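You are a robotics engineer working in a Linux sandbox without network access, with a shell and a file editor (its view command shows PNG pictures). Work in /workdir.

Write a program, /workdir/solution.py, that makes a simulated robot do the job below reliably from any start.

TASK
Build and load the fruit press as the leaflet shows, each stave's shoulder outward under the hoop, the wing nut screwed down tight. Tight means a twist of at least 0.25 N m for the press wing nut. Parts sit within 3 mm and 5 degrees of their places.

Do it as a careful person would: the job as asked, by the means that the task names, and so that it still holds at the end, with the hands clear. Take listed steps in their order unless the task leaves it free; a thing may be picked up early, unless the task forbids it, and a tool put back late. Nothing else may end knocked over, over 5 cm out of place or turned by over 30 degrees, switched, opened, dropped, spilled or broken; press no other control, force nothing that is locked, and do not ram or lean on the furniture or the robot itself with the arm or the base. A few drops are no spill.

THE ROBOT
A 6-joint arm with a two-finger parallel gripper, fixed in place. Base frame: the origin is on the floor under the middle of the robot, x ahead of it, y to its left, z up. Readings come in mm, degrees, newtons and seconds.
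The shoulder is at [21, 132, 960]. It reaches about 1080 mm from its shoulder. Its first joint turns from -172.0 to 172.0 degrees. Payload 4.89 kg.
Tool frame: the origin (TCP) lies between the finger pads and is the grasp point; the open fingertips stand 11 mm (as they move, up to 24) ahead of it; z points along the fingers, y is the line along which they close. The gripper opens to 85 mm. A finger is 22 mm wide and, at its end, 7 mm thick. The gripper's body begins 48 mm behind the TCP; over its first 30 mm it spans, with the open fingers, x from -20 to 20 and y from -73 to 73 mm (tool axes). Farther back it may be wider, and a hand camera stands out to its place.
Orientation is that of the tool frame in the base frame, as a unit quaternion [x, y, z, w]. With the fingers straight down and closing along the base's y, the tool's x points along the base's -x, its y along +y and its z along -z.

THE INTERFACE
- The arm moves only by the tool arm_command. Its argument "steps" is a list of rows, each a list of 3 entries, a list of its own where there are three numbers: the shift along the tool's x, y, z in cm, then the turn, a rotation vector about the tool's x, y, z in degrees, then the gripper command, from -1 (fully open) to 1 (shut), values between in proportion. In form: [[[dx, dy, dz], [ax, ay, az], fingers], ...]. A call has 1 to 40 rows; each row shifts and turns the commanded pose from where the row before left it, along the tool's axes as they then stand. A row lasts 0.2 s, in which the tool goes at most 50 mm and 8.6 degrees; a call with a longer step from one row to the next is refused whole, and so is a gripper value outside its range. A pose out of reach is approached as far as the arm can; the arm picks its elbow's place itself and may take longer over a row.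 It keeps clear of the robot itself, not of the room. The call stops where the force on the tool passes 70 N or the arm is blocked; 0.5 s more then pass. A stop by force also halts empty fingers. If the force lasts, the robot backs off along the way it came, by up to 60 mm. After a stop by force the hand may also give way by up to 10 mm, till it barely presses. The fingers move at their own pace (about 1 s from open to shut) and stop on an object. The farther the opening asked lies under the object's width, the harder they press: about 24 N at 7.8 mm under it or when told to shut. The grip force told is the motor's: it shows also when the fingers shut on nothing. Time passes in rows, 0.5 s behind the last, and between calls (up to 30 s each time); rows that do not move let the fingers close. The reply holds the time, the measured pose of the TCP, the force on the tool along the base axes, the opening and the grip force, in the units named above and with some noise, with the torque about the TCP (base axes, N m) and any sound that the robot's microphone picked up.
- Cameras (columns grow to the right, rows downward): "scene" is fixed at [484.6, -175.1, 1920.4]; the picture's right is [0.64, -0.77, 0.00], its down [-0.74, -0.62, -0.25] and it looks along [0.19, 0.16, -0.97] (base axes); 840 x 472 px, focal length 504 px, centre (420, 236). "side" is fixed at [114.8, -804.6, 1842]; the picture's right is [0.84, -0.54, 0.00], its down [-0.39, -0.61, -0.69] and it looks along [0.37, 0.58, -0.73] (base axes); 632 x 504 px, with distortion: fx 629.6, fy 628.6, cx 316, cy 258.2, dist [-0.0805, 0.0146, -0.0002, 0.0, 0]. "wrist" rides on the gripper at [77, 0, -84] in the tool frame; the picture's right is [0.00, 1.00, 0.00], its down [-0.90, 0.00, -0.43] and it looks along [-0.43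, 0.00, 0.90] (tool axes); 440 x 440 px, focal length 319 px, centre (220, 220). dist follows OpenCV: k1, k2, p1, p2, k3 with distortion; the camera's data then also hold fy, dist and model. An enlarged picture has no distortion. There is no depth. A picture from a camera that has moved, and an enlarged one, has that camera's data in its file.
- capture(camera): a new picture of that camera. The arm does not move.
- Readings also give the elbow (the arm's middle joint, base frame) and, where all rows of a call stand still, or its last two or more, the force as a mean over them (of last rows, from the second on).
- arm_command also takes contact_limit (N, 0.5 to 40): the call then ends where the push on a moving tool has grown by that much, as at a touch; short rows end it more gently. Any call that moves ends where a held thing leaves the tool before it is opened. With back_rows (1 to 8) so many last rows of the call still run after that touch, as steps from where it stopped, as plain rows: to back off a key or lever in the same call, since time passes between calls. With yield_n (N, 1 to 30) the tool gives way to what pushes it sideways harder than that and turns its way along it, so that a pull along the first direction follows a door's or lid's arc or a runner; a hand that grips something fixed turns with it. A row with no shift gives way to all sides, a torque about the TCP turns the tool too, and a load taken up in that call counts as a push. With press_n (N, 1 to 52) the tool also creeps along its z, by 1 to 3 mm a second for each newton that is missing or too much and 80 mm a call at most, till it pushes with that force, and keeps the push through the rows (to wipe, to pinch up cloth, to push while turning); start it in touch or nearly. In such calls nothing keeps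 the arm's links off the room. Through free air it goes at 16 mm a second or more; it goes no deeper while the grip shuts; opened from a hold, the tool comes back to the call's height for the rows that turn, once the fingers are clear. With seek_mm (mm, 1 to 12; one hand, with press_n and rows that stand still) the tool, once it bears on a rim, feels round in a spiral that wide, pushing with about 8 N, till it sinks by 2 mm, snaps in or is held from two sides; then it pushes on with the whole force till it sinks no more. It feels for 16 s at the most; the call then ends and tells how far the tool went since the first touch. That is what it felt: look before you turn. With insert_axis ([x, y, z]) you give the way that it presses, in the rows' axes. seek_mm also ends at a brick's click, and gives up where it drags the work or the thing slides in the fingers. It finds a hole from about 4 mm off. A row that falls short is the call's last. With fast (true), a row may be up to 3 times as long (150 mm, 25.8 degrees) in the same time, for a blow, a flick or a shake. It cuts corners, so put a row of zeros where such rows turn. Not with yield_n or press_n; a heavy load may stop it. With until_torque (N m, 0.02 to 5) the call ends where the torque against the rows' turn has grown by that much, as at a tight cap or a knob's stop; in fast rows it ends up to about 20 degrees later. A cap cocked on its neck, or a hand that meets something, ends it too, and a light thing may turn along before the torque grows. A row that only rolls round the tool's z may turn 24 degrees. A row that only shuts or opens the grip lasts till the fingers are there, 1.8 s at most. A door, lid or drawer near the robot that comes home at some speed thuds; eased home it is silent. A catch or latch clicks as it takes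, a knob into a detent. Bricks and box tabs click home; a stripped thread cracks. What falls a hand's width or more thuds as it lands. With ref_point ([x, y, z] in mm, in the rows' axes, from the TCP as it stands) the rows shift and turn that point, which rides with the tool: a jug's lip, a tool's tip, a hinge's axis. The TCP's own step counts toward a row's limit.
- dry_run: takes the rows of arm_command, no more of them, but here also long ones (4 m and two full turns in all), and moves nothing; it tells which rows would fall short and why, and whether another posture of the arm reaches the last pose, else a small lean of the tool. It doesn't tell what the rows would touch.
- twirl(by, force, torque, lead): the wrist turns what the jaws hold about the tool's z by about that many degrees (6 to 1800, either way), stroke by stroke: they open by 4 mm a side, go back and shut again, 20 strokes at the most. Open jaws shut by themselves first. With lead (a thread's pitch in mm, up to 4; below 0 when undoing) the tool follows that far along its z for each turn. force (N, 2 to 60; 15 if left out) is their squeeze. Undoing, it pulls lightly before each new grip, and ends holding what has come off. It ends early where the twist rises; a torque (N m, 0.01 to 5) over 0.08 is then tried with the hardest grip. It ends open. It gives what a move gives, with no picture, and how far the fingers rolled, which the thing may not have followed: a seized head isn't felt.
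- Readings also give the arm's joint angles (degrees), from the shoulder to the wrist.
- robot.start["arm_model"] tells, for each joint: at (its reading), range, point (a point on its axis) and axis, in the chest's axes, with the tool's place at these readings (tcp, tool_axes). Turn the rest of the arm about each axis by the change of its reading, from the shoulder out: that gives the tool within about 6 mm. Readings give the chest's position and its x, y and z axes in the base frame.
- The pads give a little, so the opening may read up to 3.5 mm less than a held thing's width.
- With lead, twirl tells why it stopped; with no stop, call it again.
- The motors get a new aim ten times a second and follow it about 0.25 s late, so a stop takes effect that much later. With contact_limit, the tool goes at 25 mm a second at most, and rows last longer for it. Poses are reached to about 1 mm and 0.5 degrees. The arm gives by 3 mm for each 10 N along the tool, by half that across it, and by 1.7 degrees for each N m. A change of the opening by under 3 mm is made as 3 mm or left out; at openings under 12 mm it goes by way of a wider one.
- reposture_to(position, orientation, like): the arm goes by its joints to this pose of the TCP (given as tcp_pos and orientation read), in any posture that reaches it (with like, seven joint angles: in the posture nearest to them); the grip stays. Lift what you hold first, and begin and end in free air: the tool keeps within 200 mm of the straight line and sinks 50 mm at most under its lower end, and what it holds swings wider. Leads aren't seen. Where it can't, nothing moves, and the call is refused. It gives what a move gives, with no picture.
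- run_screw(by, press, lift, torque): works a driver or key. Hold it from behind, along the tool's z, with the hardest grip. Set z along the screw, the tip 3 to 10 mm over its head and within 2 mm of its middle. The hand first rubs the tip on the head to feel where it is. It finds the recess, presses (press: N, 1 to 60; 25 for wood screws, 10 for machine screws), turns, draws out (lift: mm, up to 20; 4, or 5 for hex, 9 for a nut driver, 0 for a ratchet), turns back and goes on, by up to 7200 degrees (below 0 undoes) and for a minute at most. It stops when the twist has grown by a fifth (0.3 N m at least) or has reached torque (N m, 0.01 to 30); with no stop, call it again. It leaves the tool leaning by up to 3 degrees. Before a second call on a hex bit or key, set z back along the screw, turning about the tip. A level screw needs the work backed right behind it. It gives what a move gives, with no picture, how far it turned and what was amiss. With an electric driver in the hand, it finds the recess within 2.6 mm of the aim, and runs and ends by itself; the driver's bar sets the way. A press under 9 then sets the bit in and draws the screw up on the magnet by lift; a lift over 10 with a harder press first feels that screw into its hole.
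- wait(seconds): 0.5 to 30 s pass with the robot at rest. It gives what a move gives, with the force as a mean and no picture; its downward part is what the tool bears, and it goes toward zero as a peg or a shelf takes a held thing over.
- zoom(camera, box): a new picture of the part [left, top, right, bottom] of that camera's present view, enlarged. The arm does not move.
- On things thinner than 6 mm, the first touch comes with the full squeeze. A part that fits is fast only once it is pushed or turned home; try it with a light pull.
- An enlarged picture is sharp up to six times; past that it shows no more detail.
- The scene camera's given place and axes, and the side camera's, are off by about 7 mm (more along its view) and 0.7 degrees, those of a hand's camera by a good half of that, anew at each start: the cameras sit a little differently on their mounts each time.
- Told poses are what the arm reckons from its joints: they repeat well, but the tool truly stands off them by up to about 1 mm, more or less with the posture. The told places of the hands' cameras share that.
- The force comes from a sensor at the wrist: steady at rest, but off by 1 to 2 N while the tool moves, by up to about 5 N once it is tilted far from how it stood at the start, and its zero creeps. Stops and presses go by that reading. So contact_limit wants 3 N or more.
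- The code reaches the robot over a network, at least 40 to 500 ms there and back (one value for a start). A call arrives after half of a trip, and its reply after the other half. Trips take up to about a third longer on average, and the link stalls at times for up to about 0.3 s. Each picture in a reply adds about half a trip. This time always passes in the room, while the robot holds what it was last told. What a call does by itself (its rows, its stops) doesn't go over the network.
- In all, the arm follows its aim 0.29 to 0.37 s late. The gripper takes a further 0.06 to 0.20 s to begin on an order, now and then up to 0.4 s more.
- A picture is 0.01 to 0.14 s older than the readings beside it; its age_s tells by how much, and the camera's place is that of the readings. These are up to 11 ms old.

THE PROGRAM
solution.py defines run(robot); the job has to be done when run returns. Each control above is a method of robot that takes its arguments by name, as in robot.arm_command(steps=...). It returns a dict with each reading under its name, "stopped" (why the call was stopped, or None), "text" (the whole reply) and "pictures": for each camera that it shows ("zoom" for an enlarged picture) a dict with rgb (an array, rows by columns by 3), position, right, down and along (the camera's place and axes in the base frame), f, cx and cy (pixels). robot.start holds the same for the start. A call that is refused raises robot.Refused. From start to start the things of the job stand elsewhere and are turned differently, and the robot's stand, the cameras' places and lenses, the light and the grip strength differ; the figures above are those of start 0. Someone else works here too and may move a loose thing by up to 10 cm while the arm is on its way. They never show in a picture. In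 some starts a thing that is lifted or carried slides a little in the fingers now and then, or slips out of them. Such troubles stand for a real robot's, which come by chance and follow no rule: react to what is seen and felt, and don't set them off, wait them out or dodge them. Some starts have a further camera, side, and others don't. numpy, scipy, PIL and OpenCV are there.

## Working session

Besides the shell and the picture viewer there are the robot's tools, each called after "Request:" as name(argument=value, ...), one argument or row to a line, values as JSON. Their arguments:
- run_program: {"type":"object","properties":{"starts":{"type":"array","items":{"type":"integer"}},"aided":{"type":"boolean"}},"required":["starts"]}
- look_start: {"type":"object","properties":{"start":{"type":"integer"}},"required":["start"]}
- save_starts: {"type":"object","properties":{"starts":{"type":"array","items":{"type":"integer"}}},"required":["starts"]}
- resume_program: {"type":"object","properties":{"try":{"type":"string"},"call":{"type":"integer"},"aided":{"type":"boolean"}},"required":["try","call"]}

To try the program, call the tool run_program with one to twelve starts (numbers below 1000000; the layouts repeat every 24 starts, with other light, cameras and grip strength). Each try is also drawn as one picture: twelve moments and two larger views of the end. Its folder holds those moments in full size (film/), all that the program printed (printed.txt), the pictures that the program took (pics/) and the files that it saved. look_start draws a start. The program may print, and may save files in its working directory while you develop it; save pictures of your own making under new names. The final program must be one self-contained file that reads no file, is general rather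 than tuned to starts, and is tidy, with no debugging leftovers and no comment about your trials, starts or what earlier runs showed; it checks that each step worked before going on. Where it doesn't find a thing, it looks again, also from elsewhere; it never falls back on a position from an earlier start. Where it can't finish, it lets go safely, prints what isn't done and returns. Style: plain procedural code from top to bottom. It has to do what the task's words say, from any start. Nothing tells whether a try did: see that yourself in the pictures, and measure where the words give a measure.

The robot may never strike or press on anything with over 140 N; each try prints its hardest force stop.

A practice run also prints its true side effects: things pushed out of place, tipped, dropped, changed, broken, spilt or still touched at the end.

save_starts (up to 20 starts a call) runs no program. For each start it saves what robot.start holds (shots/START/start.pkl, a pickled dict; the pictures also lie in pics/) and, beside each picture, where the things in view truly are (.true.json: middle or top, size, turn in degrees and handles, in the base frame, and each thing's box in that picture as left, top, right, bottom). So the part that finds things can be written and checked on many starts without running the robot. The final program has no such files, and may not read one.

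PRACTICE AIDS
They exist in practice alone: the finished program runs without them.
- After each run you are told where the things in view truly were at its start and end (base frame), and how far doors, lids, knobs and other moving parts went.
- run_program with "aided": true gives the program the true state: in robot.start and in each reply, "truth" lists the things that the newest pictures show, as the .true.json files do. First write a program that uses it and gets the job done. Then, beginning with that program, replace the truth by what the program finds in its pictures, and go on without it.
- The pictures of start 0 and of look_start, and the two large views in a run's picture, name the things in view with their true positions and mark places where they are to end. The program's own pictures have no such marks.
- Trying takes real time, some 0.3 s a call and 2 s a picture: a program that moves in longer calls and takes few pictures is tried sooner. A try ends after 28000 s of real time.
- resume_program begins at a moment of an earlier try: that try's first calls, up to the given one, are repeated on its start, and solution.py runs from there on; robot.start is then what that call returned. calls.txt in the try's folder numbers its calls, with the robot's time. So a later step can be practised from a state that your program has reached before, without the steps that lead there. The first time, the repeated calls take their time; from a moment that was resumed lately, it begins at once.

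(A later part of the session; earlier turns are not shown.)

```bash
cd /workdir; cat src/g_plan.py
```

```text
# ---------------------------------------------------------------- planning grips

def grip_at(point, width, yaw=90, cost=0.0, lean=135, twist=0, roll=0):
    """A family of grips: the point between the pads, the width there and how far the hand may lean.

    yaw and roll set the line that the fingers close along; by twist the thing is left to turn into line.
    """
    return {"point": point, "width": width, "yaw": yaw, "cost": cost, "lean": lean, "twist": twist, "roll": roll}


GRIPS = {
    "pulp bundle": [grip_at((-0.3, side * 22, 56), 39.7, lean=30) for side in (-1, 1)]
    + [grip_at((-2.2, side * 30, 56), 37.2, cost=4, lean=15) for side in (-1, 1)]
    + [grip_at((0, 0, 48), 41)]
    + [grip_at((x, 0, 30), 61, 0, cost=9, lean=180, roll=90) for x in (-16, 0, 16)],
    "board": [grip_at((-0.7, side * 22, 12), 43.2, lean=30) for side in (-1, 1)]
    + [grip_at((-2.1, side * 31, 12), 40.4, cost=4, lean=15) for side in (-1, 1)]
    + [grip_at((0, 0, 12), 44.4)]
    + [grip_at((x, y, 7), 14, 0, cost=9, lean=180, roll=90) for x, y in ((17, 0), (-17, 0), (-10, 25), (-10, -25))],
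    "stave": [grip_at((-1.8, 0, 92), 10, lean=15), grip_at((-1.8, 0, 94.5), 10, cost=0.5)]
    + [grip_at((-1.8, 0, 94.5), 10, cost=4 + abs(twist) / 6, lean=60, twist=twist)
       for twist in (-45, -30, -15, 15, 30, 45)]
    + [grip_at((-2, 0, 90), 29.6, 0, cost=3)]
    + [grip_at((0, 0, height), width, yaw, cost=4 + abs(height - 58) / 14)
       for yaw, width in ((90, 13.4), (0, 29.6)) for height in (8, 24, 40, 58, 72)],
    "hoop": [grip_at((side * 85, 0, 12), 16, 0, lean=45) for side in (-1, 1)]
    + [grip_at(70.4 * direction(yaw) + 17 * UP, 4.6, yaw + 90, cost=7, lean=45)
       for yaw in range(0, 360, 15) if yaw % 180],
    "block": [grip_at((offset, 0, 22), 22, 0, cost=abs(offset) / 15) for offset in (-28, -22, 0, 22, 28)]
    + [grip_at((side * offset, 0, 22), 22, 0, cost=5, lean=15) for side in (-1, 1) for offset in (16, 18, 20, 24, 26)]
    + [grip_at((0, 0, 22), 78, cost=6, lean=60)],
    "wing nut": [grip_at((0, 0, 22), 36, 0, lean=180)]
    + [grip_at((0, 0, 22), 36, yaw, cost=2, lean=30) for yaw in (-30, 30)]
    + [grip_at((0, y, 18), 36, 0, cost=9, lean=180, roll=90) for y in (-15, 15)]
    + [grip_at((0, 0, 3), 60, cost=10, lean=180)]
    + [grip_at((side * 54, 0, 27), 18, yaw, cost=12, lean=60) for side in (-1, 1) for yaw in (-30, 0, 30)],
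}


def obstacles(job, *ignored):
    return np.vstack([points_of(thing) for thing in job["things"] if not any(thing is other for other in ignored)])


def around(points, place, radius):
    return points[norm(points[:, :2] - place[:2]) < radius]


def clearance(job, tool, width, points, held=None):
    """The least gap, up to 25 mm, that the hand, the wrist and a held thing leave to the points and the table."""
    boxes = hand_boxes(width)
    slack = np.repeat([0.0, 4.0], [8, len(boxes) - 8])
    lowest = tool[2, 3] + np.minimum(boxes[:, 0] * tool[2, :3], boxes[:, 1] * tool[2, :3]).sum(1)
    gaps = [25.0, (lowest[8:] - job["table"]).min() - 8]
    local = apply(inverse(tool), points)
    near = local[np.all((local > boxes[:, 0].min(0) - 25) & (local < boxes[:, 1].max(0) + 25), axis=1)]
    if len(near):
        gaps.append((norm(np.maximum(np.maximum(boxes[:, :1] - near, near - boxes[:, 1:]), 0)).min(1) - slack).min())
    joints = np.vstack([posture(job["arm"], tool)["joints"], apply(tool, (0, 0, -170))])
    high = points[points[:, 2] > joints[:, 2].min() - 95][::2]
    gaps.append(joints[:, 2].min() - job["table"] - 80)
    for a, b in zip(joints, joints[1:]) if len(high) else ():
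        share = np.clip((high - a) @ (b - a) / norm(b - a) ** 2, 0, 1)
        gaps.append(norm(high - a - np.outer(share, b - a)).min() - 70)
    if held:
        kind = SHAPES[held["kind"]]
        near = apply(held["grip"], local)
        near = near[np.all(abs(near - kind["middle"]) < np.ptp(kind["corners"], axis=0) / 2 + 25, axis=1)]
        if len(near):
            gaps.append(outside(kind["planes"], near).min())
    return min(gaps)


def lowest_finger(tool, width):
    return min(apply(tool, box_corners(box))[:, 2].min() for box in hand_boxes(width)[:8])


def way_out(tool):
    """The steepest way up that leads along the pads."""
    way = UP - tool[:3, 1] * tool[2, 1]
    return way / norm(way)


def way_back(tool):
    """The level shift that draws leaning fingers out from under a thing."""
    return -55 * direction(heading(tool[:3, 2]))


def column(job, tool, heights):
    return [drawn_in(job["arm"], shifted(tool, height * way_out(tool))) for height in heights]


def fits_hand(thing, tool, span):
    """Whether a thing keeps off the palm, and is no wider than a span between the pads."""
    aside, across, ahead = apply(inverse(tool), points_of(thing)).T
    too_wide = (abs(aside) < 9) & (ahead < fingertip(span) - 2) & (abs(abs(across) - span / 2 - 14) < 10)
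    return not np.any(too_wide | (abs(aside) < 22) & (ahead < -28))


def grips_for(job, thing):
    """The ways to take a thing as it lies, cheapest first; "grip" is the tool's pose in the thing's frame."""
    grips, frame = [], thing["pose"]
    for family, side in itertools.product(GRIPS[thing["kind"]], (0, 180)):
        width, twist, pads = family["width"], family["twist"], pose(family["point"], roll=family["roll"])
        span = width + 26 * abs(direction(twist)[1])
        for lean in range(-family["lean"], family["lean"] + 1, 15) if frame[2, 2] > 0.99 or not twist else ():
            tool = frame @ pads @ tool_pose(ORIGIN, family["yaw"] + side + twist, lean)
            tool = tool @ pose((11 - fingertip(width)) * UP)
            if lean_of(tool) > MOST_LEAN or abs(tool[2, 1]) > 0.6:
                continue
            lift = max(0.0, job["table"] + 1.5 - lowest_finger(tool, width))
            tool = shifted(tool, lift * way_out(tool))
            if lift < 13 and fits_hand(thing, tool, span):
                unseen = max(0.0, -apply(inverse(tool), middle_of(thing))[0] - 45)
                grips.append({"kind": thing["kind"], "tool": tool,
                              "cost": family["cost"] + lean_cost(tool) + unseen / 30,
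                              "grip": inverse(frame @ pads @ pose(yaw=twist) @ inverse(pads)) @ tool,
                              "width": width, "span": span, "rough": family["cost"] > 6})
    return sorted(grips, key=lambda grip: grip["cost"])


def lean_of(tool):
    return np.degrees(np.arccos(np.clip(-tool[2, 2], -1, 1)))


def lean_cost(tool):
    return (lean_of(tool) / 15) ** 1.5 / 2


def room_to_take(job, grip, points):
    """The gap that the hand has in coming down for a grip, and the best opening for that."""
    tool = grip["tool"]
    if not reachable(job["arm"], shifted(tool, 30 * UP)):
        return 0.0, 0.0
    room, opening = max((min(clearance(job, tool, opening, points), (opening - grip["span"]) / 2), opening)
                        for opening in np.minimum(grip["span"] + np.array([22, 14, 9, 6]), FULLY_OPEN))
    for frame in column(job, tool, (20, 45, 80)):
        if room > 0:
            room = min(room, clearance(job, frame, opening, points))
    return room, opening


def room_to_set(job, goal, grip, points):
    """The gap that the hand has when it lets a thing go at a goal, and leaves."""
    tool = goal["pose"] @ grip["grip"]
    if lean_of(tool) > (2.5 if goal["threaded"] else MOST_LEAN) or grip["rough"] and "place" in goal:
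        return 0.0
    shifts = [ORIGIN, 20 * UP, 50 * UP] + [way_back(tool)] * goal["tilted"]
    if lowest_finger(tool, grip["width"]) < job["table"] + 1:
        return 0.0
    if not all(reachable(job["arm"], shifted(tool, shift)) for shift in (ORIGIN, shifts[-1], 110 * UP)):
        return 0.0
    return min(clearance(job, shifted(tool, shift), grip["width"] + RELEASE, points) for shift in shifts)


def make_goal(frame, cost, **more):
    """A pose to set a thing in. It sinks in there by entry, and waits for that at door's way from it.

    facing is a further cost, by the way that the hand's camera faces.
    """
    return {"pose": frame, "cost": cost, "entry": 0.0, "door": ORIGIN, "facing": ORIGIN,
            "threaded": False, "tilted": False, **more}


def plan_move(job, thing, goals, *ignored, grips=None):
    """The cheapest grip that takes a thing and sets it at one of the goals, or None."""
    points, best = obstacles(job, thing, *ignored), None
    nearby = around(points, middle_of(thing), 400)
    scenes = [around(points, goal["pose"][:3, 3], 400) for goal in goals]
    least = min((goal["cost"] - norm(goal["facing"]) for goal in goals), default=0)
    for grip in (grips or grips_for(job, thing)) if goals else ():
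        if best and grip["cost"] + least + 1.5 >= best["total"]:
            break
        room, opening = room_to_take(job, grip, nearby)
        for goal, scene in zip(goals, scenes) if room > (LEAST_GAP if in_press(job, thing) else ROOM_TO_TAKE) else ():
            tool = goal["pose"] @ grip["grip"]
            turn = abs(posture(job["arm"], tool)["roll"] - posture(job["arm"], grip["tool"])["roll"])
            total = grip["cost"] + 12 / room + turn / 300
            total += goal["cost"] + lean_cost(tool) + tool[:3, 0] @ goal["facing"]
            if not best or total + 0.4 < best["total"]:
                gap = room_to_set(job, goal, grip, scene)
                if gap > LEAST_GAP and (not best or total + 4 / gap < best["total"]):
                    best = dict(grip, opening=opening, goal=goal, total=total + 4 / gap)
    return best


def free_spots(job, thing, attitude):
    """Goals on the bare table where a thing would rest in an attitude, clear of all else and within easy reach."""
    kind, spots = SHAPES[thing["kind"]], job["bare"][::7]
    reach = norm(spots - job["arm"]["axis"][:2])
    spots = spots[on_table(job, spots, 70) & (reach > 480) & (reach < 820)]
    resting = let_down(job, thing["kind"], shifted(attitude, -attitude[:3, 3]))
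    resting[:2, 3] -= apply(resting, kind["middle"])[:2]
    others = obstacles(job, thing)[::9, :2]
    room = np.array([norm(others - spot).min() for spot in spots]) - norm(apply(resting, kind["corners"])[:, :2]).max()
    away = norm(spots - middle_of(thing)[:2])
    costs = away / 150 + 200 / np.clip(room, 1, 80) + 2 * ~on_table(job, spots, 130)
    costs += 9 * (away < 90) * (stands(thing) == stands({"pose": resting}))
    goals = []
    while len(goals) < 32 and costs.min() < 20:
        spot, cost = spots[costs.argmin()], costs.min()
        goals += [make_goal(pose((*spot, 0), yaw) @ resting, cost) for yaw in range(0, 360, 45)]
        costs[norm(spots - spot) < 60] = 99
    return goals


def room_to_drag(job, tool, shift, points):
    frames = column(job, tool, (60, 30)) + [shifted(tool, share * shift) for share in (0, 0.3, 0.6, 1, 1.25)]
    return all(reachable(job["arm"], frame) and clearance(job, frame, 0, points) > 3 for frame in frames)


def plan_drag(job, thing):
    """Where to press the shut fingers on a fallen thing, and the shift that draws it into the open; or None."""
    points, own = around(obstacles(job, thing), middle_of(thing), 400), points_of(thing)
    if own[:, 2].min() > job["table"] + 10 or stands(thing) and np.ptp(own[:, 2]) > 50:
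        return None
    solid, outlines, best, most = KDTree(points), KDTree(points[:, :2]), None, -np.inf
    least = min(3.0, solid.query(own)[0].min()) - 0.5
    shifts = [length * direction(angle) for length in (50, 90) for angle in range(0, 360, 10)]
    shifts = [shift for shift in shifts if on_table(job, middle_of(thing) + shift, 60)
              and all(solid.query(own[::3] + share * shift)[0].min() > least for share in (0.1, 0.25, 0.5, 0.75, 1))]
    rooms = [np.mean(np.minimum(outlines.query((own[::9] + shift)[:, :2])[0], 80)) for shift in shifts]
    axis = thing["pose"][:3, np.ptp(SHAPES[thing["kind"]]["corners"], axis=0).argmax()]
    for offset, yaw, lean in itertools.product((0, -14, 14, -28, 28), range(0, 360, 30), (0, 20)):
        place = middle_of(thing) + offset * axis
        place[2] = around(own, place, 10)[:, 2].max(initial=job["table"])
        tool = tool_pose(place, yaw, lean) @ pose(-fingertip(0) * UP)
        for index in np.argsort(rooms)[::-1][:8]:
            merit = rooms[index] - abs(offset) / 2 - lean / 4
            if merit > most and room_to_drag(job, tool, shifts[index], points):
                best, most = (tool, shifts[index]), merit
    return best


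def tipping_attitude(grip, lean):
    """How a hand with a lean holds a thing nearest to upright; None where it would fall back from there."""
    kind, way = SHAPES[grip["kind"]], direction(heading(grip["grip"][:3, 2]))
    attitude = pose_from(Rotation.from_rotvec(max(0, lean_of(grip["grip"]) - lean) * np.cross(UP, way), degrees=True))
    corners = apply(attitude, kind["corners"])
    overhang = (apply(attitude, kind["surface"].mean(0)) - corners[corners[:, 2].argmin()]) @ way
    return attitude if overhang < 3 and attitude[2, 2] > 0.25 else None


def plan_righting(job, thing, *ignored):
    """A plan that turns a fallen thing squarely over an edge, so far that it tips upright when let go; or None."""
    points = around(obstacles(job, thing, *ignored), middle_of(thing), 400)
    grips = [grip for grip in grips_for(job, thing) if abs(grip["grip"][1, 2]) < 0.1 or grip["kind"] == "wing nut"]
    for lean, grip in itertools.product((59, 48, 37), grips):
        attitude = tipping_attitude(grip, lean)
        if attitude is not None and room_to_take(job, grip, points)[0] > LEAST_GAP:
            goals = [dict(goal, tilted=True) for goal in free_spots(job, thing, attitude)]
            if plan := plan_move(job, thing, goals, *ignored, grips=[grip]):
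                return plan
    return None


# ---------------------------------------------------------------- planning paths

def travel(job, goal):
    """Moves the hand to a pose in free air, over all that stands between."""
    points, held = obstacles(job), job["held"]
    width = job["width"] if held else max(job["width"], job["opening"])
    lowest = max(job["aim"][2, 3], goal[2, 3])
    if norm(goal[:2, 3] - job["aim"][:2, 3]) > 60:
        lowest = max(lowest, job["table"] + 145)
    for height in lowest + np.arange(0, 300, 20):
        out, back = ([drawn_in(job["arm"], shifted(end, lift * UP)) for lift in np.linspace(0, height - end[2, 3], 4)]
                     for end in (job["aim"], goal))
        across = swing_path(job["arm"], out[-1], back[-1])
        if all(clearance(job, frame, width, points, held) > 16 for frame in across[:-1]):
            break
    out, back = (way[1:] + way[-1:] if way[-1][2, 3] - way[0][2, 3] > 3 else [] for way in (out, back))
    return move(job, out + across + back[::-1] + [goal])


def look_from(job, target, side, distance, slant=CAMERA_TILT):
    """Takes the camera to where it sees a target from that side of the line from the robot."""
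    radial = heading(target - job["arm"]["axis"])
    eye = target + distance * (np.cos(np.radians(slant)) * UP - np.sin(np.radians(slant)) * direction(radial + side))
    while True:
        sight = target - eye
        tool = tool_pose(ORIGIN, heading(sight), np.degrees(np.arctan2(norm(sight[:2]), -sight[2])) - CAMERA_TILT)
        tool[:3, 3] = eye - apply(tool, CAMERA_PLACE)
        pull = drawn_in(job["arm"], tool, 8)[:3, 3] - tool[:3, 3]
        if norm(pull):
            eye = eye + 10 * pull / norm(pull)
        elif job["things"] and clearance(job, tool, FULLY_OPEN, obstacles(job)) < 20:
            eye = eye + 10 * UP
        else:
            break
    job["opening"] = job["opening"] if job["held"] else FULLY_OPEN
    return travel(job, tool)


def open_way(job, start, goal):
    """Points along a way for the held thing that keeps off other things and, the more when high, the table's edges."""
    cell, low, held = 10.0, job["bare"].min(0) - 60, job["held"]
    places = low + cell * np.stack(np.indices(((job["bare"].max(0) + 60 - low) // cell).astype(int)), axis=-1)
    heights, points = np.zeros(places.shape[:2]), obstacles(job)

    def index(place):
        return tuple(np.clip(np.round((place[..., :2] - low) / cell).astype(int), 0, np.array(heights.shape) - 1).T)

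    def widened(radius):
        span = np.arange(-(radius // cell), radius // cell + 1) * cell
        return ndimage.maximum_filter(heights, footprint=np.hypot(*np.meshgrid(span, span)) <= radius)

    np.maximum.at(heights, index(points), points[:, 2] - job["table"])
    half_size = norm(SHAPES[held["kind"]]["corners"][:, :2]).max()
    lift = np.maximum(widened(half_size + 22), widened(75) - held["grip"][2, 3] - 25)
    edge = (places @ job["edges"][:, :2].T + job["edges"][:, 2]).max(-1)
    costs = 1 + ndimage.gaussian_filter(lift, 1) / 20 * np.maximum(1, 6 + edge / 42)
    costs += widened(70) / 150 + np.maximum(0, edge / 60 + 2) ** 2
    costs += np.maximum(0, abs(norm(places - job["arm"]["axis"][:2]) - 660) - 220) / 10
    steps = np.array([(i, j) for i in (-1, 0, 1) for j in (-1, 0, 1) if i or j])
    total = np.full(costs.shape, np.inf)
    for _ in range(sum(costs.shape)):
        total[index(goal)] = 0
        options = np.array([np.roll(total, -step, (0, 1)) + np.hypot(*step) * costs for step in steps])
        total = options.min(0)
    way = [index(start)]
    while way[-1] != index(goal):
        way.append(tuple((way[-1] + steps[options[:, *way[-1]].argmin()]) % costs.shape))
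    way = ndimage.gaussian_filter1d(places[tuple(np.transpose(way))], 1.5, axis=0, mode="nearest")
    return np.vstack([start[:2], way[2:-2], goal[:2]])


def poses_along(kind, way, start, goal, turn, delay):
    """A thing's poses along a way, at the height of the start; it turns by an angle on the middle stretch."""
    marks = np.r_[0, np.cumsum(norm(np.diff(way, axis=0)))]
    first, last = max(min(40, marks[-1] / 3), delay * marks[-1]), marks[-1] - min(45, marks[-1] / 3)
    unturned = pose(yaw=-turn) @ goal
    count = int(max((last - first) / 20, np.hypot(turn, norm(turn_between(start, unturned))) / 7)) + 2
    stations = np.r_[np.linspace(0, first, int(first / 15) + 2)[:-1], np.linspace(first, last, count),
                     np.linspace(last, marks[-1], 6)[1:]]
    frames = []
    for mark in stations:
        share = np.clip((mark - first) / max(last - first, 1e-6), 0, 1)
        frame = pose(yaw=share * turn) @ blend(start, unturned, share)
        middle = [np.interp(mark, marks, way[:, 0]), np.interp(mark, marks, way[:, 1]), apply(start, kind["middle"])[2]]
        frames.append(shifted(frame, middle - apply(frame, kind["middle"])))
    return frames, np.clip(np.minimum(stations, marks[-1] - stations) / 3, 2, 15)


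def lowest_safe(job, tool, margin, points):
    """How high the tool has to be for the hand and the held thing to keep a margin from the points."""
    held = job["held"]
    corners = apply(tool @ inverse(held["grip"]), SHAPES[held["kind"]]["corners"])
    hanging = tool[2, 3] - min(corners[:, 2].min(), lowest_finger(tool, job["width"]))
    points = around(points, tool[:3, 3], 330)
    height = around(points, tool[:3, 3], 200)[:, 2].max(initial=job["table"]) + hanging + 25
    while height > job["table"] + hanging:
        gap = clearance(job, shifted(tool, (height - tool[2, 3]) * UP), job["width"], points, held) - margin
        if gap < 0:
            return height + 3
        height -= max(3, gap)
    return job["table"] + hanging


def slide_out(job):
    """Slides the held thing out from under or beside whatever would catch it as it is lifted."""
    tool, points = job["aim"], around(obstacles(job), job["aim"][:3, 3], 300)

    def gap(shifts):
        return min(clearance(job, shifted(tool, shift), job["width"], points, job["held"]) for shift in shifts)

    def gap_above(shift):
        return gap(shift + height * UP for height in (6, 14, 24, 36))

    least = min(2.0, gap([ORIGIN]) - 0.5)
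    for length in (12, 24, 40) if gap_above(ORIGIN) < 2 else ():
        shifts = [length * direction(angle) + UP for angle in range(0, 360, 20)]
        shifts = [shift for shift in shifts if reachable(job["arm"], shifted(tool, shift))
                  and gap(share * shift for share in (0.25, 0.5, 0.75, 1)) > least]
        if shifts and gap_above(best := max(shifts, key=gap_above)) > 4:
            move(job, [shifted(tool, best)], step=4, contact_limit=TOUCH)
            break


def carry(job, goal):
    """Carries the held thing to a pose, low and round what stands about."""
    held, kind, points = job["held"], SHAPES[job["held"]["kind"]], obstacles(job)
    start, end = job["aim"] @ inverse(held["grip"]), apply(goal, kind["middle"])
    way = open_way(job, apply(start, kind["middle"]), end)
    change = Rotation.from_matrix(goal[:3, :3] @ start[:3, :3].T).as_quat()
    turn = wrapped(2 * heading(change[[3, 2]]))
    for angle, delay in itertools.product((turn, turn - np.copysign(360, turn)), (0, 0.3, 0.55)):
        frames, margins = poses_along(kind, way, start, goal, angle, delay)
        tools = [frame @ held["grip"] for frame in frames]
        if all(reachable(job["arm"], tool, 1) and tool[2, 2] < -0.4 for tool in tools):
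            break
    else:
        return move(job, column(job, job["aim"], (5, 20, 50)), step=25) and travel(job, goal @ held["grip"])
    heights = np.array([lowest_safe(job, tool, margin, points) for tool, margin in zip(tools, margins)]) + 7
    heights[:3] = np.maximum(heights[:3], job["aim"][2, 3] + 6)
    heights[-6:] = np.maximum(heights[-6:], (goal @ held["grip"])[2, 3])
    heights = ndimage.grey_closing(ndimage.maximum_filter1d(heights, 3), 5)
    path = [drawn_in(job["arm"], shifted(tool, (height - tool[2, 3]) * UP), 1) for tool, height in zip(tools, heights)]
    return (move(job, column(job, job["aim"], [4]) + path[:-4], step=21)
            and move(job, path[-4:] + [goal @ held["grip"]], step=10, contact_limit=TOUCH))
```

```bash
cd /workdir; cat src/h_look.py
```

```text
# ---------------------------------------------------------------- looking round

def find_base(job, height, yaw):
    """Finds the red base with the hand at a height and a yaw, and the table's colour round the base."""
    move(job, column(job, job["aim"], [height - job["aim"][2, 3]]))
    job["mount"], views = np.zeros(6), []
    for row in ([(590, 170), (620, 0), (590, -170)], [(480, -420), (450, 0), (480, 420)]):
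        for x, y in row:
            move(job, swing_path(job["arm"], job["aim"], tool_pose((x, y, height), yaw)))
            views.append(take_view(job))
        low = np.array([400, -600, height - 650])
        volume = evidence(views, [view["colours"]["red"] for view in views], low, low + (700, 1200, 400), 10.0) ** 2
        radii = norm(np.stack(np.mgrid[-12:13, -12:13], axis=-1)) * 10
        disc = np.where(radii < 92, 1.0, -0.5 * (radii < 120)) / np.sum(radii < 92)
        response = cv2.filter2D(np.ascontiguousarray(volume), -1, disc)
        if response.max() > 0.4:
            break
    else:
        return None
    top = low + 10 * np.array(np.unravel_index(response.argmax(), response.shape))
    ring = top + [radius * direction(angle) for radius in range(130, 260, 8) for angle in range(0, 360, 3)] - 45 * UP
    tints = np.vstack([sample(log_colours(view["rgb"]), project(view, ring))[in_sight(view, ring), :2]
                       for view in views])
    job["cast"] = np.median(tints, axis=0)
    for radius in (0.1, 0.05, 0.03):
        job["cast"] = np.median(tints[norm(tints - job["cast"]) < radius], axis=0)
    views = [prepare_view(job, view) for view in views]
    guesses = [pose(top - 45 * UP, yaw) for yaw in range(0, 360, 30)]
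    return best_fit("base", guesses, views, (30, 30, 30, 0.01, 0.01, 20), (20, 14, 9, 6, 4))


def red_limbs(frame, views):
    """How red the views are where the base would have its feet and its spout in a pose."""
    points = SHAPES["base"]["surface"]
    points = apply(frame, points[norm(points[:, :2]) > 100])
    return np.mean(np.concatenate([sample(view["colours"]["red"], project(view, points))[in_sight(view, points)]
                                   for view in views]))


def fit_base(job, base, views):
    """Fits the base's pose and the error of the camera's mount. Gives the share of its edges that fit."""
    spread, fits = (20, 20, 20, 0.01, 0.01, 5), []
    rough = fit(base, views, spread, (12, 8, 6, 4, 3), mount=job["mount"])
    for yaw in range(0, 180, 6):
        turned = dict(base, pose=base["pose"] @ pose(yaw=yaw))
        for view in views:
            view["camera"] = nudged(view["told"], rough)
        mount = fit(turned, views, spread, (3, 2, 2, 1.5, 1, 1, 0.7, 0.7), top_edges, rough)
        match = np.mean([find_edges(view, *top_edges(turned, view), 2, 2)[1] > 0.15 for view in views])
        fits.append((match, turned["pose"], mount))
    match, frame, job["mount"] = max(fits, key=lambda one: one[0])
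    base["pose"] = max(frame, frame @ pose(yaw=180), key=lambda one: red_limbs(one, views))
    return match


def note_press(job, base):
    job["table"], job["press"] = base["pose"][2, 3], base["pose"] @ pose(FLOOR_OVER_TABLE * UP)
    job["things"] = [base, {"kind": "spindle", "pose": job["press"]}]


def calibrate(job, base):
    """Measures the base from all sides and squares the working frame with it. False where its edges don't fit."""
    note_press(job, base)
    top, views = apply(base["pose"], 55 * UP), []
    for side, distance, slant, aside in ((100, 300, 25, 0), (0, 360, 25, 120), (0, 380, 6, 0), (0, 290, 25, 0),
                                         (0, 310, 48, 0), (0, 360, 25, -120), (-80, 300, 25, 0), (-155, 300, 25, 0)):
        look_from(job, top + (0, aside, 0), side, distance, slant)
        views.append(take_view(job, top, 115))
    match = fit_base(job, base, views)
    skew = wrapped(heading(base["pose"][:3, 0]), 90)
    base["pose"] = turn_frame(job, skew if match > 0.7 and abs(skew) < 35 else 0) @ base["pose"]
    note_press(job, base)
    return match > 0.7


def find_press(job):
    """Finds the base where the scene camera looks and measures it; if need be with a second look."""
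    scene, height = job["robot"].start["pictures"]["scene"], job["tool"][2, 3]
    eye, along = np.array(scene["position"]), np.array(scene["along"])
    turn_frame(job, heading(eye + along * (height - 400 - eye[2]) / along[2]))
    for yaw in (0, 25):
        base = find_base(job, height, yaw)
        if base and calibrate(job, base):
            return True
    return False


def survey(job, side=0.0):
    """Looks over the whole table from a side, and notes what is on it."""
    middle, views = np.r_[job["press"][:2, 3], job["table"]], []
    for x, turn, row in ((-70, 20, range(-520, 601, 220)), (170, -20, range(580, -521, -220))):
        for y in row:
            look_from(job, middle + (x, y, 0), side + turn, 440)
            views.append(take_view(job))
    low, high = middle + (-330, -750, 0), middle + (460, 800, 190)
    if "edges" not in job:
        map_table(job, views, low, high)
    look_again(job, views, low + 2 * UP, high, 8)


def inspect(job, place, sides=(-50, 50), distance=280, slant=CAMERA_TILT):
    """Looks at a place from near by."""
    target, views = np.r_[place[:2], max(place[2], job["table"] + 25)], []
    for side in sides:
        look_from(job, target, side, distance, slant)
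        views.append(take_view(job))
    low = np.r_[place[:2] - 170, job["table"] + 2]
    look_again(job, views, low, low + (340, 340, 190), 3)
    return views


def press_views(job, height, sides):
    target, views = apply(job["press"], height * UP), []
    for side in sides:
        look_from(job, target, side, 270)
        views.append(take_view(job, target, 110))
    return views


def inspect_press(job):
    """Looks into the press from all round, for parts that lie loose in it."""
    views, low = press_views(job, 70, (-140, -45, 45, 140)), np.r_[job["press"][:2, 3] - 80, job["table"] + 30]
    look_again(job, views, low, low + (160, 160, 170), 3)
    return views


def study(job, thing):
    """Looks at a thing before it is taken, and from more sides if it has tumbled. False where it isn't there."""
    if in_press(job, thing):
        inspect_press(job)
    elif stands(thing):
        inspect(job, middle_of(thing))
    if is_known(job, thing) and not (stands(thing) or in_press(job, thing)):
        inspect(job, middle_of(thing), (-125, -45, 45, 125), 240, 38)
    return is_known(job, thing)
```

```bash
cd /workdir; cat src/i_steps.py
```

```text
# ---------------------------------------------------------------- taking and setting down

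def holding(job):
    """Whether the fingers still hold the thing as they took it."""
    if job["held"] and abs(job["width"] - job["held"]["width"]) > max(4.0, job["held"]["width"] / 4):
        job["held"] = None
    return job["held"] is not None


def held_pose(job):
    return job["tool"] @ inverse(job["held"]["grip"])


def borne_out(job, thing, view, least):
    """False where a picture shows the place that a thing should be in, but not the thing."""
    cover(job["things"], [view], thing)
    found = best_fit(thing["kind"], [thing["pose"]], [view], (2, 2, 1, 1, 1, 3), (3, 2, 1))
    return found["sights"] < 0.12 or found["score"] > least


def measure_held(job, pushed=False):
    """Looks by its ends how far the held thing has sunk, drooped or been pushed round. False where nothing fits."""
    start = {"kind": job["held"]["kind"], "pose": held_pose(job)}
    view = take_view(job, middle_of(start), SHAPES[start["kind"]]["radius"] + 15)
    points, normals, image = silhouette_edges(start, view)
    ends = (abs(normals[:, 1]) > 0.4) & in_sight(view, points)
    points, normals = apply(inverse(start["pose"]), points[ends]), normals[ends]
    pads, up = job["tool"] @ pose((0, 0, fingertip(job["width"]) - 8)), way_out(job["tool"])
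    pads[:3, 0], pads[:3, 2] = np.cross(up, pads[:3, 1]), -up
    lever, scale = apply(inverse(pads), middle_of(start))[0], scale_at(view, middle_of(start))
    sag, droop = (0.3, 3.0) if pushed else (3.0, -np.copysign(3.0, lever) if abs(lever) > 8 else 0.02)
    slack = 3.0 if start["kind"] != "stave" else 0.8 if pushed else 1.8

    def edges(thing, _):
        return apply(thing["pose"], points), normals, image

    def match(thing):
        falls = find_edges(view, *edges(thing, view), slack * scale, max(2.0, 0.6 * scale))[1]
        return np.mean(np.minimum(falls / 0.15, 1))

    best, most = start, max(0.4, match(start) + 0.2) if len(points) > 3 else 1.0
    for down, about in ((0, 0), (2, 0), (4, 0), (0, 2), (2, 2), (0, -2 if pushed else 4)) if most < 1 else ():
        thing = dict(start, pose=pads @ pose((0, 0, down * sag), pitch=about * droop) @ inverse(pads) @ start["pose"])
        fit(thing, [view], (0.02, 0.02, sag, 0.02, abs(droop), 0.02), (4, 2.5, 1.5, 1), edges, about=pads)
        if match(thing) > most:
            best, most = thing, match(thing) + 0.05
    job["held"]["grip"] = inverse(best["pose"]) @ job["tool"]
    return borne_out(job, best, view, 0.45)


def trimmed(job, goal, point):
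    """The goal, shifted by as much as a point that rides with the tool lags behind its aim."""
    return shifted(goal, (apply(job["aim"], point) - apply(job["tool"], point)).clip(-2, 2))


def still_there(job, thing, least):
    """Whether a new picture bears out a thing's pose. Of one thing, that is doubted only once."""
    if thing.get("doubted") or borne_out(job, thing, take_view(job), least):
        return True
    thing["doubted"] = True
    return False


def take(job, thing, plan):
    """Grips a thing, with a look before and after. False where it wasn't there, or isn't in the fingers as planned."""
    tool = plan["tool"]
    job["opening"] = plan["opening"]
    if not (travel(job, column(job, tool, [80])[0]) and still_there(job, thing, thing["score"] / 2)):
        return False
    move(job, column(job, tool, (55, 35)), step=20)
    if move(job, [trimmed(job, tool, ORIGIN)], step=5, contact_limit=5):
        set_grip(job, 0)
        miss = np.r_[(inverse(tool) @ job["tool"])[:3, 3], turn_between(tool, job["tool"])] * (1, 0, 1, 0, 1, 0)
        grip = nudged(plan["grip"], miss)
        if abs(job["width"] - plan["width"]) < 4:
            thing["pose"] = job["tool"] @ inverse(grip)
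            if still_there(job, thing, 0.45):
                job["held"] = dict(plan, grip=grip, moves=thing.get("moves", 0) + 1)
                forget(job, thing)
                return True
        set_grip(job, plan["opening"])
    move(job, column(job, job["aim"], (20, 50, 80)), step=20)
    return False


def let_go(job):
    """Opens the fingers a little and draws the hand up; gives the thing as it was left."""
    thing = {"kind": job["held"]["kind"], "pose": held_pose(job), "moves": job["held"]["moves"], "score": 0.5}
    set_grip(job, min(FULLY_OPEN, job["width"] + RELEASE))
    job["held"] = None
    job["things"].append(thing)
    move(job, column(job, job["aim"], (8, 20, 40, 70, 100)), step=20)
    return thing


def let_tip(job):
    """Loosens the grip on a tilted thing and draws the hand back low, so that the upper finger tips it upright."""
    place = apply(held_pose(job), SHAPES[job["held"]["kind"]]["middle"])
    set_grip(job, job["width"] + RELEASE - 1)
    job["held"] = None
    low = shifted(job["aim"], -np.clip(lowest_finger(job["tool"], job["width"]) - job["table"] - 2, 0, 5) * UP)
    back = way_back(low)
    move(job, [shifted(low, 0.1 * back), shifted(low, 0.45 * back), shifted(low, back + 10 * UP)], step=2.5)
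    move(job, [shifted(job["aim"], 100 * UP)], step=20)
    inspect(job, place, (-80, 0, 80), 300)


def lower(job, goal, entry):
    """Lowers the held thing till it bears. True where that is on the goal, and not on the rim of its entry."""
    tool = goal @ job["held"]["grip"]
    foot = inverse(job["held"]["grip"])[:3, 3]
    over = max(entry + 4, held_pose(job)[2, 3] - goal[2, 3] - 3)
    if move(job, [trimmed(job, shifted(tool, over * UP), foot)], step=5, contact_limit=TOUCH):
        tool = trimmed(job, tool, foot)
        move(job, [shifted(tool, (entry + 3) * UP), shifted(tool, -15 * UP)], step=2, contact_limit=TOUCH)
    return holding(job) and held_pose(job)[2, 3] - goal[2, 3] < (9.0 if entry != THREAD_LEAD_IN else 3.5)


def waiting_pose(job, goal):
    """Where the held thing is measured before it goes in: over its goal, or a stave out where its foot shows."""
    frame = shifted(goal["pose"], (goal["entry"] + 12) * UP + goal["door"])
    tool = frame @ job["held"]["grip"]
    rise = lowest_safe(job, tool, 4, obstacles(job)) - tool[2, 3] if norm(goal["door"]) else 0
    return shifted(frame, max(0, rise) * UP)


def set_down(job, goal):
    """Carries the held thing to a goal and feels for its seat there. False where it finds none or is lost."""
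    frame = goal["pose"]
    if norm(held_pose(job)[:3, 3] - frame[:3, 3]) < 6 and norm(turn_between(held_pose(job), frame)) < 8:
        move(job, [shifted(job["aim"], 4 * UP)])
        return holding(job) and lower(job, frame, 0.0)
    for _ in range(3):
        if carry(job, waiting_pose(job, goal)):
            break
        if holding(job):
            move(job, column(job, job["aim"], [15]), step=10)
        if not holding(job):
            return False
        measure_held(job, True)
    else:
        return False
    for tried, (ahead, aside) in enumerate(FEELERS):
        if not holding(job):
            break
        sure = measure_held(job, tried > 0) or job["held"]["moves"] > 3
        if "place" in goal and not sure or goal["threaded"] and lean_of(frame @ job["held"]["grip"]) > 3:
            break
        along = np.cross((frame @ job["held"]["grip"])[:3, 1], UP)
        if lower(job, shifted(frame, ahead * along + aside * np.cross(UP, along)), goal["entry"]):
            return True
        if holding(job):
            back = waiting_pose(job, goal) @ job["held"]["grip"]
            raised = shifted(job["aim"], max(5, back[2, 3] - job["aim"][2, 3]) * UP)
            move(job, [raised, shifted(back, (raised[2, 3] - back[2, 3]) * UP)], step=10)
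    return False


def lower_blind(job):
    """Lowers the hand straight down till what it holds bears on something."""
    move(job, [shifted(job["aim"], (job["table"] + 10 - job["aim"][2, 3]) * UP)], step=5, contact_limit=4)


def put_aside(job):
    """Stands the held thing on a free spot of the table, or failing that lets it go where it bears."""
    thing = {"kind": job["held"]["kind"], "pose": held_pose(job)}
    points = obstacles(job)
    spot = next((spot for attitude in (pose(), laid_flat(job, thing["kind"], thing["pose"]))
                 for spot in free_spots(job, thing, attitude) if room_to_set(job, spot, job["held"], points) > 8), None)
    if not (spot and set_down(job, spot)) and holding(job):
        lower_blind(job)
    return let_go(job) if holding(job) else None


def drag(job, thing, tool, shift):
    """Presses the shut fingers on a fallen thing, draws it over the table and looks for it anew."""
    job["opening"] = 0
    travel(job, column(job, tool, [60])[0])
    move(job, column(job, tool, [20]), step=20)
    if not move(job, [shifted(tool, -12 * UP)], step=3, contact_limit=TOUCH):
        move(job, [job["aim"]] * 4 + [shifted(job["aim"], shift)], step=3, press_n=6)
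        job["aim"] = job["tool"]
        move(job, [shifted(job["aim"], 8 * UP + 12 * shift / norm(shift))], step=5)
    move(job, column(job, job["aim"], (20, 50, 80)), step=20)
    thing["pose"] = shifted(thing["pose"], shift)
    inspect(job, middle_of(thing), (-80, 0, 80), 300)


def look_for_fallen(job, grip):
    """Looks for a part that has slipped out of a grip, and whether it has upset the press."""
    below, lost = np.r_[job["tool"][:2, 3], job["table"] + 45], job["tool"] @ inverse(grip["grip"])
    if job["width"] > 3:
        lower_blind(job)
        set_grip(job, min(FULLY_OPEN, job["width"] + RELEASE))
    move(job, column(job, job["aim"], (20, 60, 100)), step=20)
    inspect(job, below, (-80, 0, 80), 330)
    if norm(below - job["press"][:3, 3]) < 150:
        check_press(job)
    if short_of(job, [grip["kind"]]):
        survey(job)
    for thing in job["things"]:
        if thing["kind"] == grip["kind"] and is_loose(thing):
            name_top(thing, lost)


def carry_out(job, thing, plan):
    """Takes a thing to the plan's goal and checks it there."""
    if not take(job, thing, plan):
        return
    if not in_press(job, thing) and not (thing["kind"] == "stave" and stands(thing)):
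        slide_out(job)
    goal = plan["goal"]
    if not set_down(job, goal) or goal["threaded"] and not start_nut(job):
        if not (holding(job) and put_aside(job)):
            look_for_fallen(job, plan)
        elif "place" in goal:
            check_press(job)
    elif goal["threaded"]:
        job["tight"] = screw_down(job)
        job["things"].append(dict(thing, place=goal["place"], pose=goal["pose"]))
    elif goal["tilted"]:
        let_tip(job)
    else:
        thing = let_go(job)
        if "place" in goal:
            thing.update(place=goal["place"], goal=goal["pose"], pose=goal["pose"])
            check_place(job, thing)


# ---------------------------------------------------------------- checking the press

def near_enough(thing, limit=2.8, angle=4.5):
    """Whether a part lies on its goal, to within a distance and an angle."""
    error = middle_of(thing) - apply(thing["goal"], SHAPES[thing["kind"]]["middle"])
    return norm(error[:2]) < limit and error[2] < 4 and norm(turn_between(thing["goal"], thing["pose"])) < angle


def in_place(job, thing, views, fresh):
    """Checks that the views show a part at its goal, or it counts as loose; an earlier one must be clearly off."""
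    name, goal = thing["kind"], thing["goal"]
    cover(job["things"], views, thing)
    found = best_fit(name, [goal], views, SEATED if name == "stave" else STACKED, (4, 3, 2, 1.5, 1))
    if found["sights"] < (0.5 if fresh else 1.0):
        return
    if found["score"] < (0.75 if fresh else 0.5) and name not in ("stave", "hoop"):
        guesses = [goal @ pose((x, y, 0), yaw) for x in (-5, 5) for y in (-5, 5) for yaw in (-12, 0, 12)]
        found = max(found, best_fit(name, guesses, views, STACKED, (7, 5, 3, 2, 1.5, 1)), key=score_of)
    found["goal"] = goal
    if fresh:
        limit = 2.6 if name in ("stave", "hoop") or thing["moves"] > 3 else 2.3 if name == "block" else 1.8
        least, angle = (0.2, 4.5) if name == "hoop" else (0.5, 3.5)
        there = found["score"] > least and near_enough(found, limit, angle)
    else:
        there = found["score"] > 0.25 and (found["score"] < 0.6 or near_enough(found))
    if not there:
        thing.update(found, left=thing.pop("place"))


def placed(job):
    """The parts in their places, in the order of the leaflet."""
    return [thing for step in STEPS for thing in job["things"] if thing.get("place", [None])[0] == step]


def check_parts(job, views, fresh):
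    """Checks the parts that have just gone in, and those others that an open basket shows."""
    for thing in placed(job)[::-1]:
        is_fresh = any(thing is other for other in fresh)
        if is_fresh or thing["kind"] != "stave":
            in_place(job, thing, views, is_fresh)


def check_place(job, thing):
    """Looks at a part that has just been set in the press; at the staves, once they all stand."""
    if thing["kind"] != "stave":
        check_parts(job, press_views(job, middle_of(thing)[2] - job["press"][2, 3], (-50, 50)), [thing])
    elif thing["place"][0] not in steps_to_do(job):
        check_press(job)


def check_press(job):
    """Looks from all round whether the parts are still in their places, above all those of the latest step."""
    views, parts = inspect_press(job), placed(job)
    check_parts(job, views, [thing for thing in parts if thing["place"][0] == parts[-1]["place"][0]])


# ---------------------------------------------------------------- the wing nut

def round_spindle(job, tool, angle):
    """Poses that take the tool round the spindle by an angle, clockwise as seen from above."""
    parts = np.linspace(0, angle, int(abs(angle) / 4.7) + 2)[1:]
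    return [job["press"] @ pose(yaw=-part) @ inverse(job["press"]) @ tool for part in parts]


def stroke(job):
    """Presses on the nut and turns it as far as the wrist goes. False where the twist rises first."""
    angle = STROKE_END - posture(job["arm"], job["tool"])["roll"]
    return move(job, round_spindle(job, job["aim"], angle), press_n=6, until_torque=0.15)


def start_nut(job):
    """Turns the held nut on to the thread, and tries with a light pull whether it has caught."""
    for _ in range(3):
        if stroke(job):
            if not move(job, [shifted(job["aim"], 9 * UP)], step=1, contact_limit=11):
                return holding(job)
        elif holding(job):
            move(job, round_spindle(job, job["aim"], STROKE_START - posture(job["arm"], job["tool"])["roll"]))
        if not (holding(job) and move(job, [shifted(job["aim"], 25 * UP)], step=5, contact_limit=11)
                and set_down(job, job["held"]["goal"])):
            break
    return False


def grip_anew(job):
    """Lets go of the nut, turns back over its wings by half a turn and grips it again."""
    tool = tool_pose((*job["press"][:2, 3], job["tool"][2, 3]), heading(job["tool"][:3, 0]))
    set_grip(job, job["held"]["width"] + 10)
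    job["aim"] = job["tool"]
    raised = shifted(job["aim"], 28 * UP)
    move(job, [raised, raised, round_spindle(job, raised, -90)[-1], shifted(tool, 28 * UP)], step=15)
    move(job, [trimmed(job, tool, ORIGIN)], step=5, contact_limit=TOUCH)
    set_grip(job, 0)


def tighten(job):
    """Turns on degree by degree till the nut bears the twist wanted."""
    for _ in range(20):
        move(job, round_spindle(job, job["aim"], 1.0))
        if job["twist"] > TIGHT:
            return True
    return False


def screw_down(job):
    """Screws the started nut down on the blocks, tightens it and lets go. False where it isn't tight."""
    top, tight = job["tool"][2, 3], False
    for _ in range(24):
        if posture(job["arm"], job["tool"])["roll"] > STROKE_END - 90:
            grip_anew(job)
        tight = holding(job) and not stroke(job) and tighten(job)
        if tight or not holding(job):
            break
    down = top - job["tool"][2, 3]
    set_grip(job, job["width"] + 14)
    job["held"], job["aim"] = None, job["tool"]
    move(job, column(job, job["aim"], (10, 30, 60)), step=20)
    return tight and down > 6


# ---------------------------------------------------------------- the leaflet's steps

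def filled(job, step):
    """The numbers of a step's places that hold their part."""
    return [thing["place"][1] for thing in placed(job) if thing["place"][0] == step]


def steps_to_do(job):
    return [step for step, (_, _, places) in STEPS.items() if len(filled(job, step)) < len(places)]


def built_over(job):
    """The parts in their places that belong to steps after the first one that is still to do."""
    steps = list(STEPS)
    return [thing for thing in placed(job) if steps.index(thing["place"][0]) > steps.index(steps_to_do(job)[0])]


def open_goals(job, step):
    """The goals for the places of a step that are still empty."""
    name, entry, places = STEPS[step]
    done, goals = filled(job, step), []
    for index, place in enumerate(places):
        if index in done:
            continue
        frame, turns = job["press"] @ pose(*place), [0]
        goal = make_goal(frame, 0.5, entry=entry, place=(step, index))
        if name == "stave":
            before, after = ((index + side) % len(places) in done for side in (-1, 1))
            goal.update(cost=1.5 - 0.7 * (before or after), facing=0.4 * (before - after) * frame[:3, 1],
                        door=30 * frame[:3, 0])
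        elif name == "wing nut":
            tool = frame @ tool_pose(ORIGIN)
            turn = posture(job["arm"], tool)["roll"] - STROKE_START
            turns = [turn, turn + 180]
            goal.update(cost=5, facing=-5 * (pose(yaw=turn) @ tool)[:3, 0], threaded=True)
        elif name in ("hoop", "block"):
            turns = [0, 180]
        goals += [dict(goal, pose=frame @ pose(yaw=turn)) for turn in turns]
    return goals


def plan_aside(job, thing, *ignored):
    """A plan that stands a thing on a free spot, or else lays it there on its side."""
    plan = plan_move(job, thing, free_spots(job, thing, pose()), *ignored)
    if plan or stands(thing):
        return plan
    attitude = pose(roll=NUT_ON_SIDE) if thing["pose"][2, 2] < -0.9 else laid_flat(job, thing["kind"], thing["pose"])
    spots = free_spots(job, thing, attitude)
    for spot in spots:
        spot["cost"] += 4 * spot["pose"][:3, 2] @ direction(heading(spot["pose"][:3, 3])) + 4
    return plan_righting(job, thing, *ignored) or plan_move(job, thing, spots, *ignored)


def movable(job, thing):
    """The other parts that may be moved for a thing's sake."""
    return [other for other in [*filter(is_loose, job["things"]), *built_over(job)] if other is not thing]


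def lying_over(job, thing, goal=None):
    """The uppermost movable part that lies on a thing in the press, or in its place at a goal; or None."""
    level = goal["pose"][2, 3] if goal else middle_of(thing)[2] + 5
    outline_points = KDTree(points_of(dict(thing, pose=goal["pose"]) if goal else thing)[:, :2])
    above = [other for other in movable(job, thing) if in_press(job, other) and middle_of(other)[2] > level
             and np.sum(outline_points.query(points_of(other)[:, :2])[0] < 1.5) > 8]
    return max(above, key=lambda other: middle_of(other)[2], default=None)


def in_the_way(job, plan, others):
    """Those of the others that leave the hand no room to carry out a plan."""
    return [other for other in others if room_to_take(job, plan, points_of(other))[0] <= ROOM_TO_TAKE
            or room_to_set(job, plan["goal"], plan, points_of(other)) <= LEAST_GAP]


def make_way(job, thing, goals, depth=0):
    """A thing to set aside, with its plan: the one that can't be put in as it stands, or one in its way."""
    if upper := lying_over(job, thing):
        return make_way(job, upper, [], depth)
    others = movable(job, thing)
    wish = plan_move(job, thing, goals, *others)
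    crowded = wish and any(room_to_set(job, wish["goal"], wish, points_of(other)) <= LEAST_GAP for other in others)
    if not (crowded or wish and thing.get("moves", 0) > 1) and (plan := plan_aside(job, thing)):
        return thing, plan
    wish = wish or plan_aside(job, thing, *others)
    for other in in_the_way(job, wish, others) if wish and depth < 2 else ():
        if study(job, other) and (found := make_way(job, other, [], depth + 1))[1]:
            return found
    return thing, None


def free_up(job, thing, goals):
    """Rights a thing that can't be put in as it lies, moves it into the open, or clears the way to it."""
    moved, plan = make_way(job, thing, goals)
    if plan:
        carry_out(job, moved, plan)
    elif is_known(job, thing) and not in_press(job, thing) and (plan := plan_drag(job, thing)):
        drag(job, thing, *plan)


def clear_round_press(job):
    """Sets aside those parts that the hand could not take once the basket stands."""
    basket = np.vstack([apply(job["press"] @ pose(*place), SHAPES[name]["surface"])
                        for name, _, places in list(STEPS.values())[:4] for place in places])

    def hemmed_in(thing):
        return (thing["kind"] in ("block", "wing nut") and norm(middle_of(thing) - job["press"][:3, 3]) < 200
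                and all(room_to_take(job, grip, basket)[0] <= 5 for grip in grips_for(job, thing) if grip["cost"] < 3))

    for _ in range(6):
        thing = next(filter(hemmed_in, job["things"]), None)
        if thing and study(job, thing):
            free_up(job, thing, [])


def next_part(job, name):
    """The loose part of a kind to take next: the uppermost in the press, else the nearest that gave no trouble."""
    def order(thing):
        if in_press(job, thing):
            return 0, -middle_of(thing)[2]
        return 1 + thing.get("tries", 0), norm(middle_of(thing) - job["press"][:3, 3])

    return min((thing for thing in job["things"] if thing["kind"] == name and is_loose(thing)), key=order, default=None)


def work_on(job, step, thing):
    """Makes one try at putting a part in a place of a step, or at clearing the way for that."""
    goals = open_goals(job, step) if thing["pose"][2, 2] > 0.95 else []
    for goal in goals:
        goal["cost"] += norm(goal["pose"][:3, 3] - thing["pose"][:3, 3]) / (5 if in_press(job, thing) else 200)
    free = sorted((goal for goal in goals if not lying_over(job, thing, goal)), key=lambda goal: goal["cost"])
    plan = not lying_over(job, thing) and plan_move(job, thing, free)
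    vacant = "left" in thing and all(other["place"] != thing["left"] for other in placed(job))
    thing["tries"] = thing.get("tries", 0) + 1
    if vacant and (built_over(job) or not plan) and near_enough(thing, 2.8 if thing["tries"] < 6 else 3.6):
        thing["place"] = thing["left"]
    elif plan:
        carry_out(job, thing, plan)
    elif goals and not free and not in_press(job, thing):
        free_up(job, lying_over(job, thing, goals[0]), [])
    elif thing["tries"] > 1 or next_part(job, thing["kind"]) is thing:
        free_up(job, thing, free)
    if is_loose(thing) and thing["tries"] > 3 and not (in_press(job, thing) and thing["score"] > 0.7):
        forget(job, thing)


def build(job):
    """Keeps working on the first step that has an empty place, till none is left or one won't come right."""
    tries, surveys = Counter(), Counter()
    while steps := steps_to_do(job):
        step, (name, _, places) = steps[0], STEPS[steps[0]]
        if tries[step] > 20 + 5 * len(places) or surveys[step] > 5:
            return
        if name == "stave" and not tries[step]:
            clear_round_press(job)
        tries[step] += 1
        thing = next_part(job, name)
        if not thing:
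            surveys[step] += 1
            survey(job, (0, 40, -40)[surveys[step] % 3])
            inspect_press(job)
        elif study(job, thing):
            work_on(job, step, thing)


def run(robot):
    job = {"robot": robot, "arm": measure_arm(robot.start), "frame": np.eye(4), "opening": FULLY_OPEN,
           "cast": np.zeros(2), "things": [], "held": None, "tight": False, "chance": np.random.default_rng(0)}
    take_reading(job, robot.start)
    job["aim"] = job["tool"]
    try:
        if find_press(job):
            survey(job)
            if short_of(job, GRIPS):
                survey(job, 40)
            build(job)
    except robot.Refused as refusal:
        print("The robot refused a call:", refusal)
        job["aim"] = job["tool"]
    if job["held"]:
        lower_blind(job)
        let_go(job)
    move(job, column(job, job["aim"], [80]))
    undone = steps_to_do(job) + ([] if job["tight"] else ["tightening the nut"])
    print("Not done: " + ", ".join(undone) + "." if undone else "The press is built and loaded, and its nut is tight.")
```

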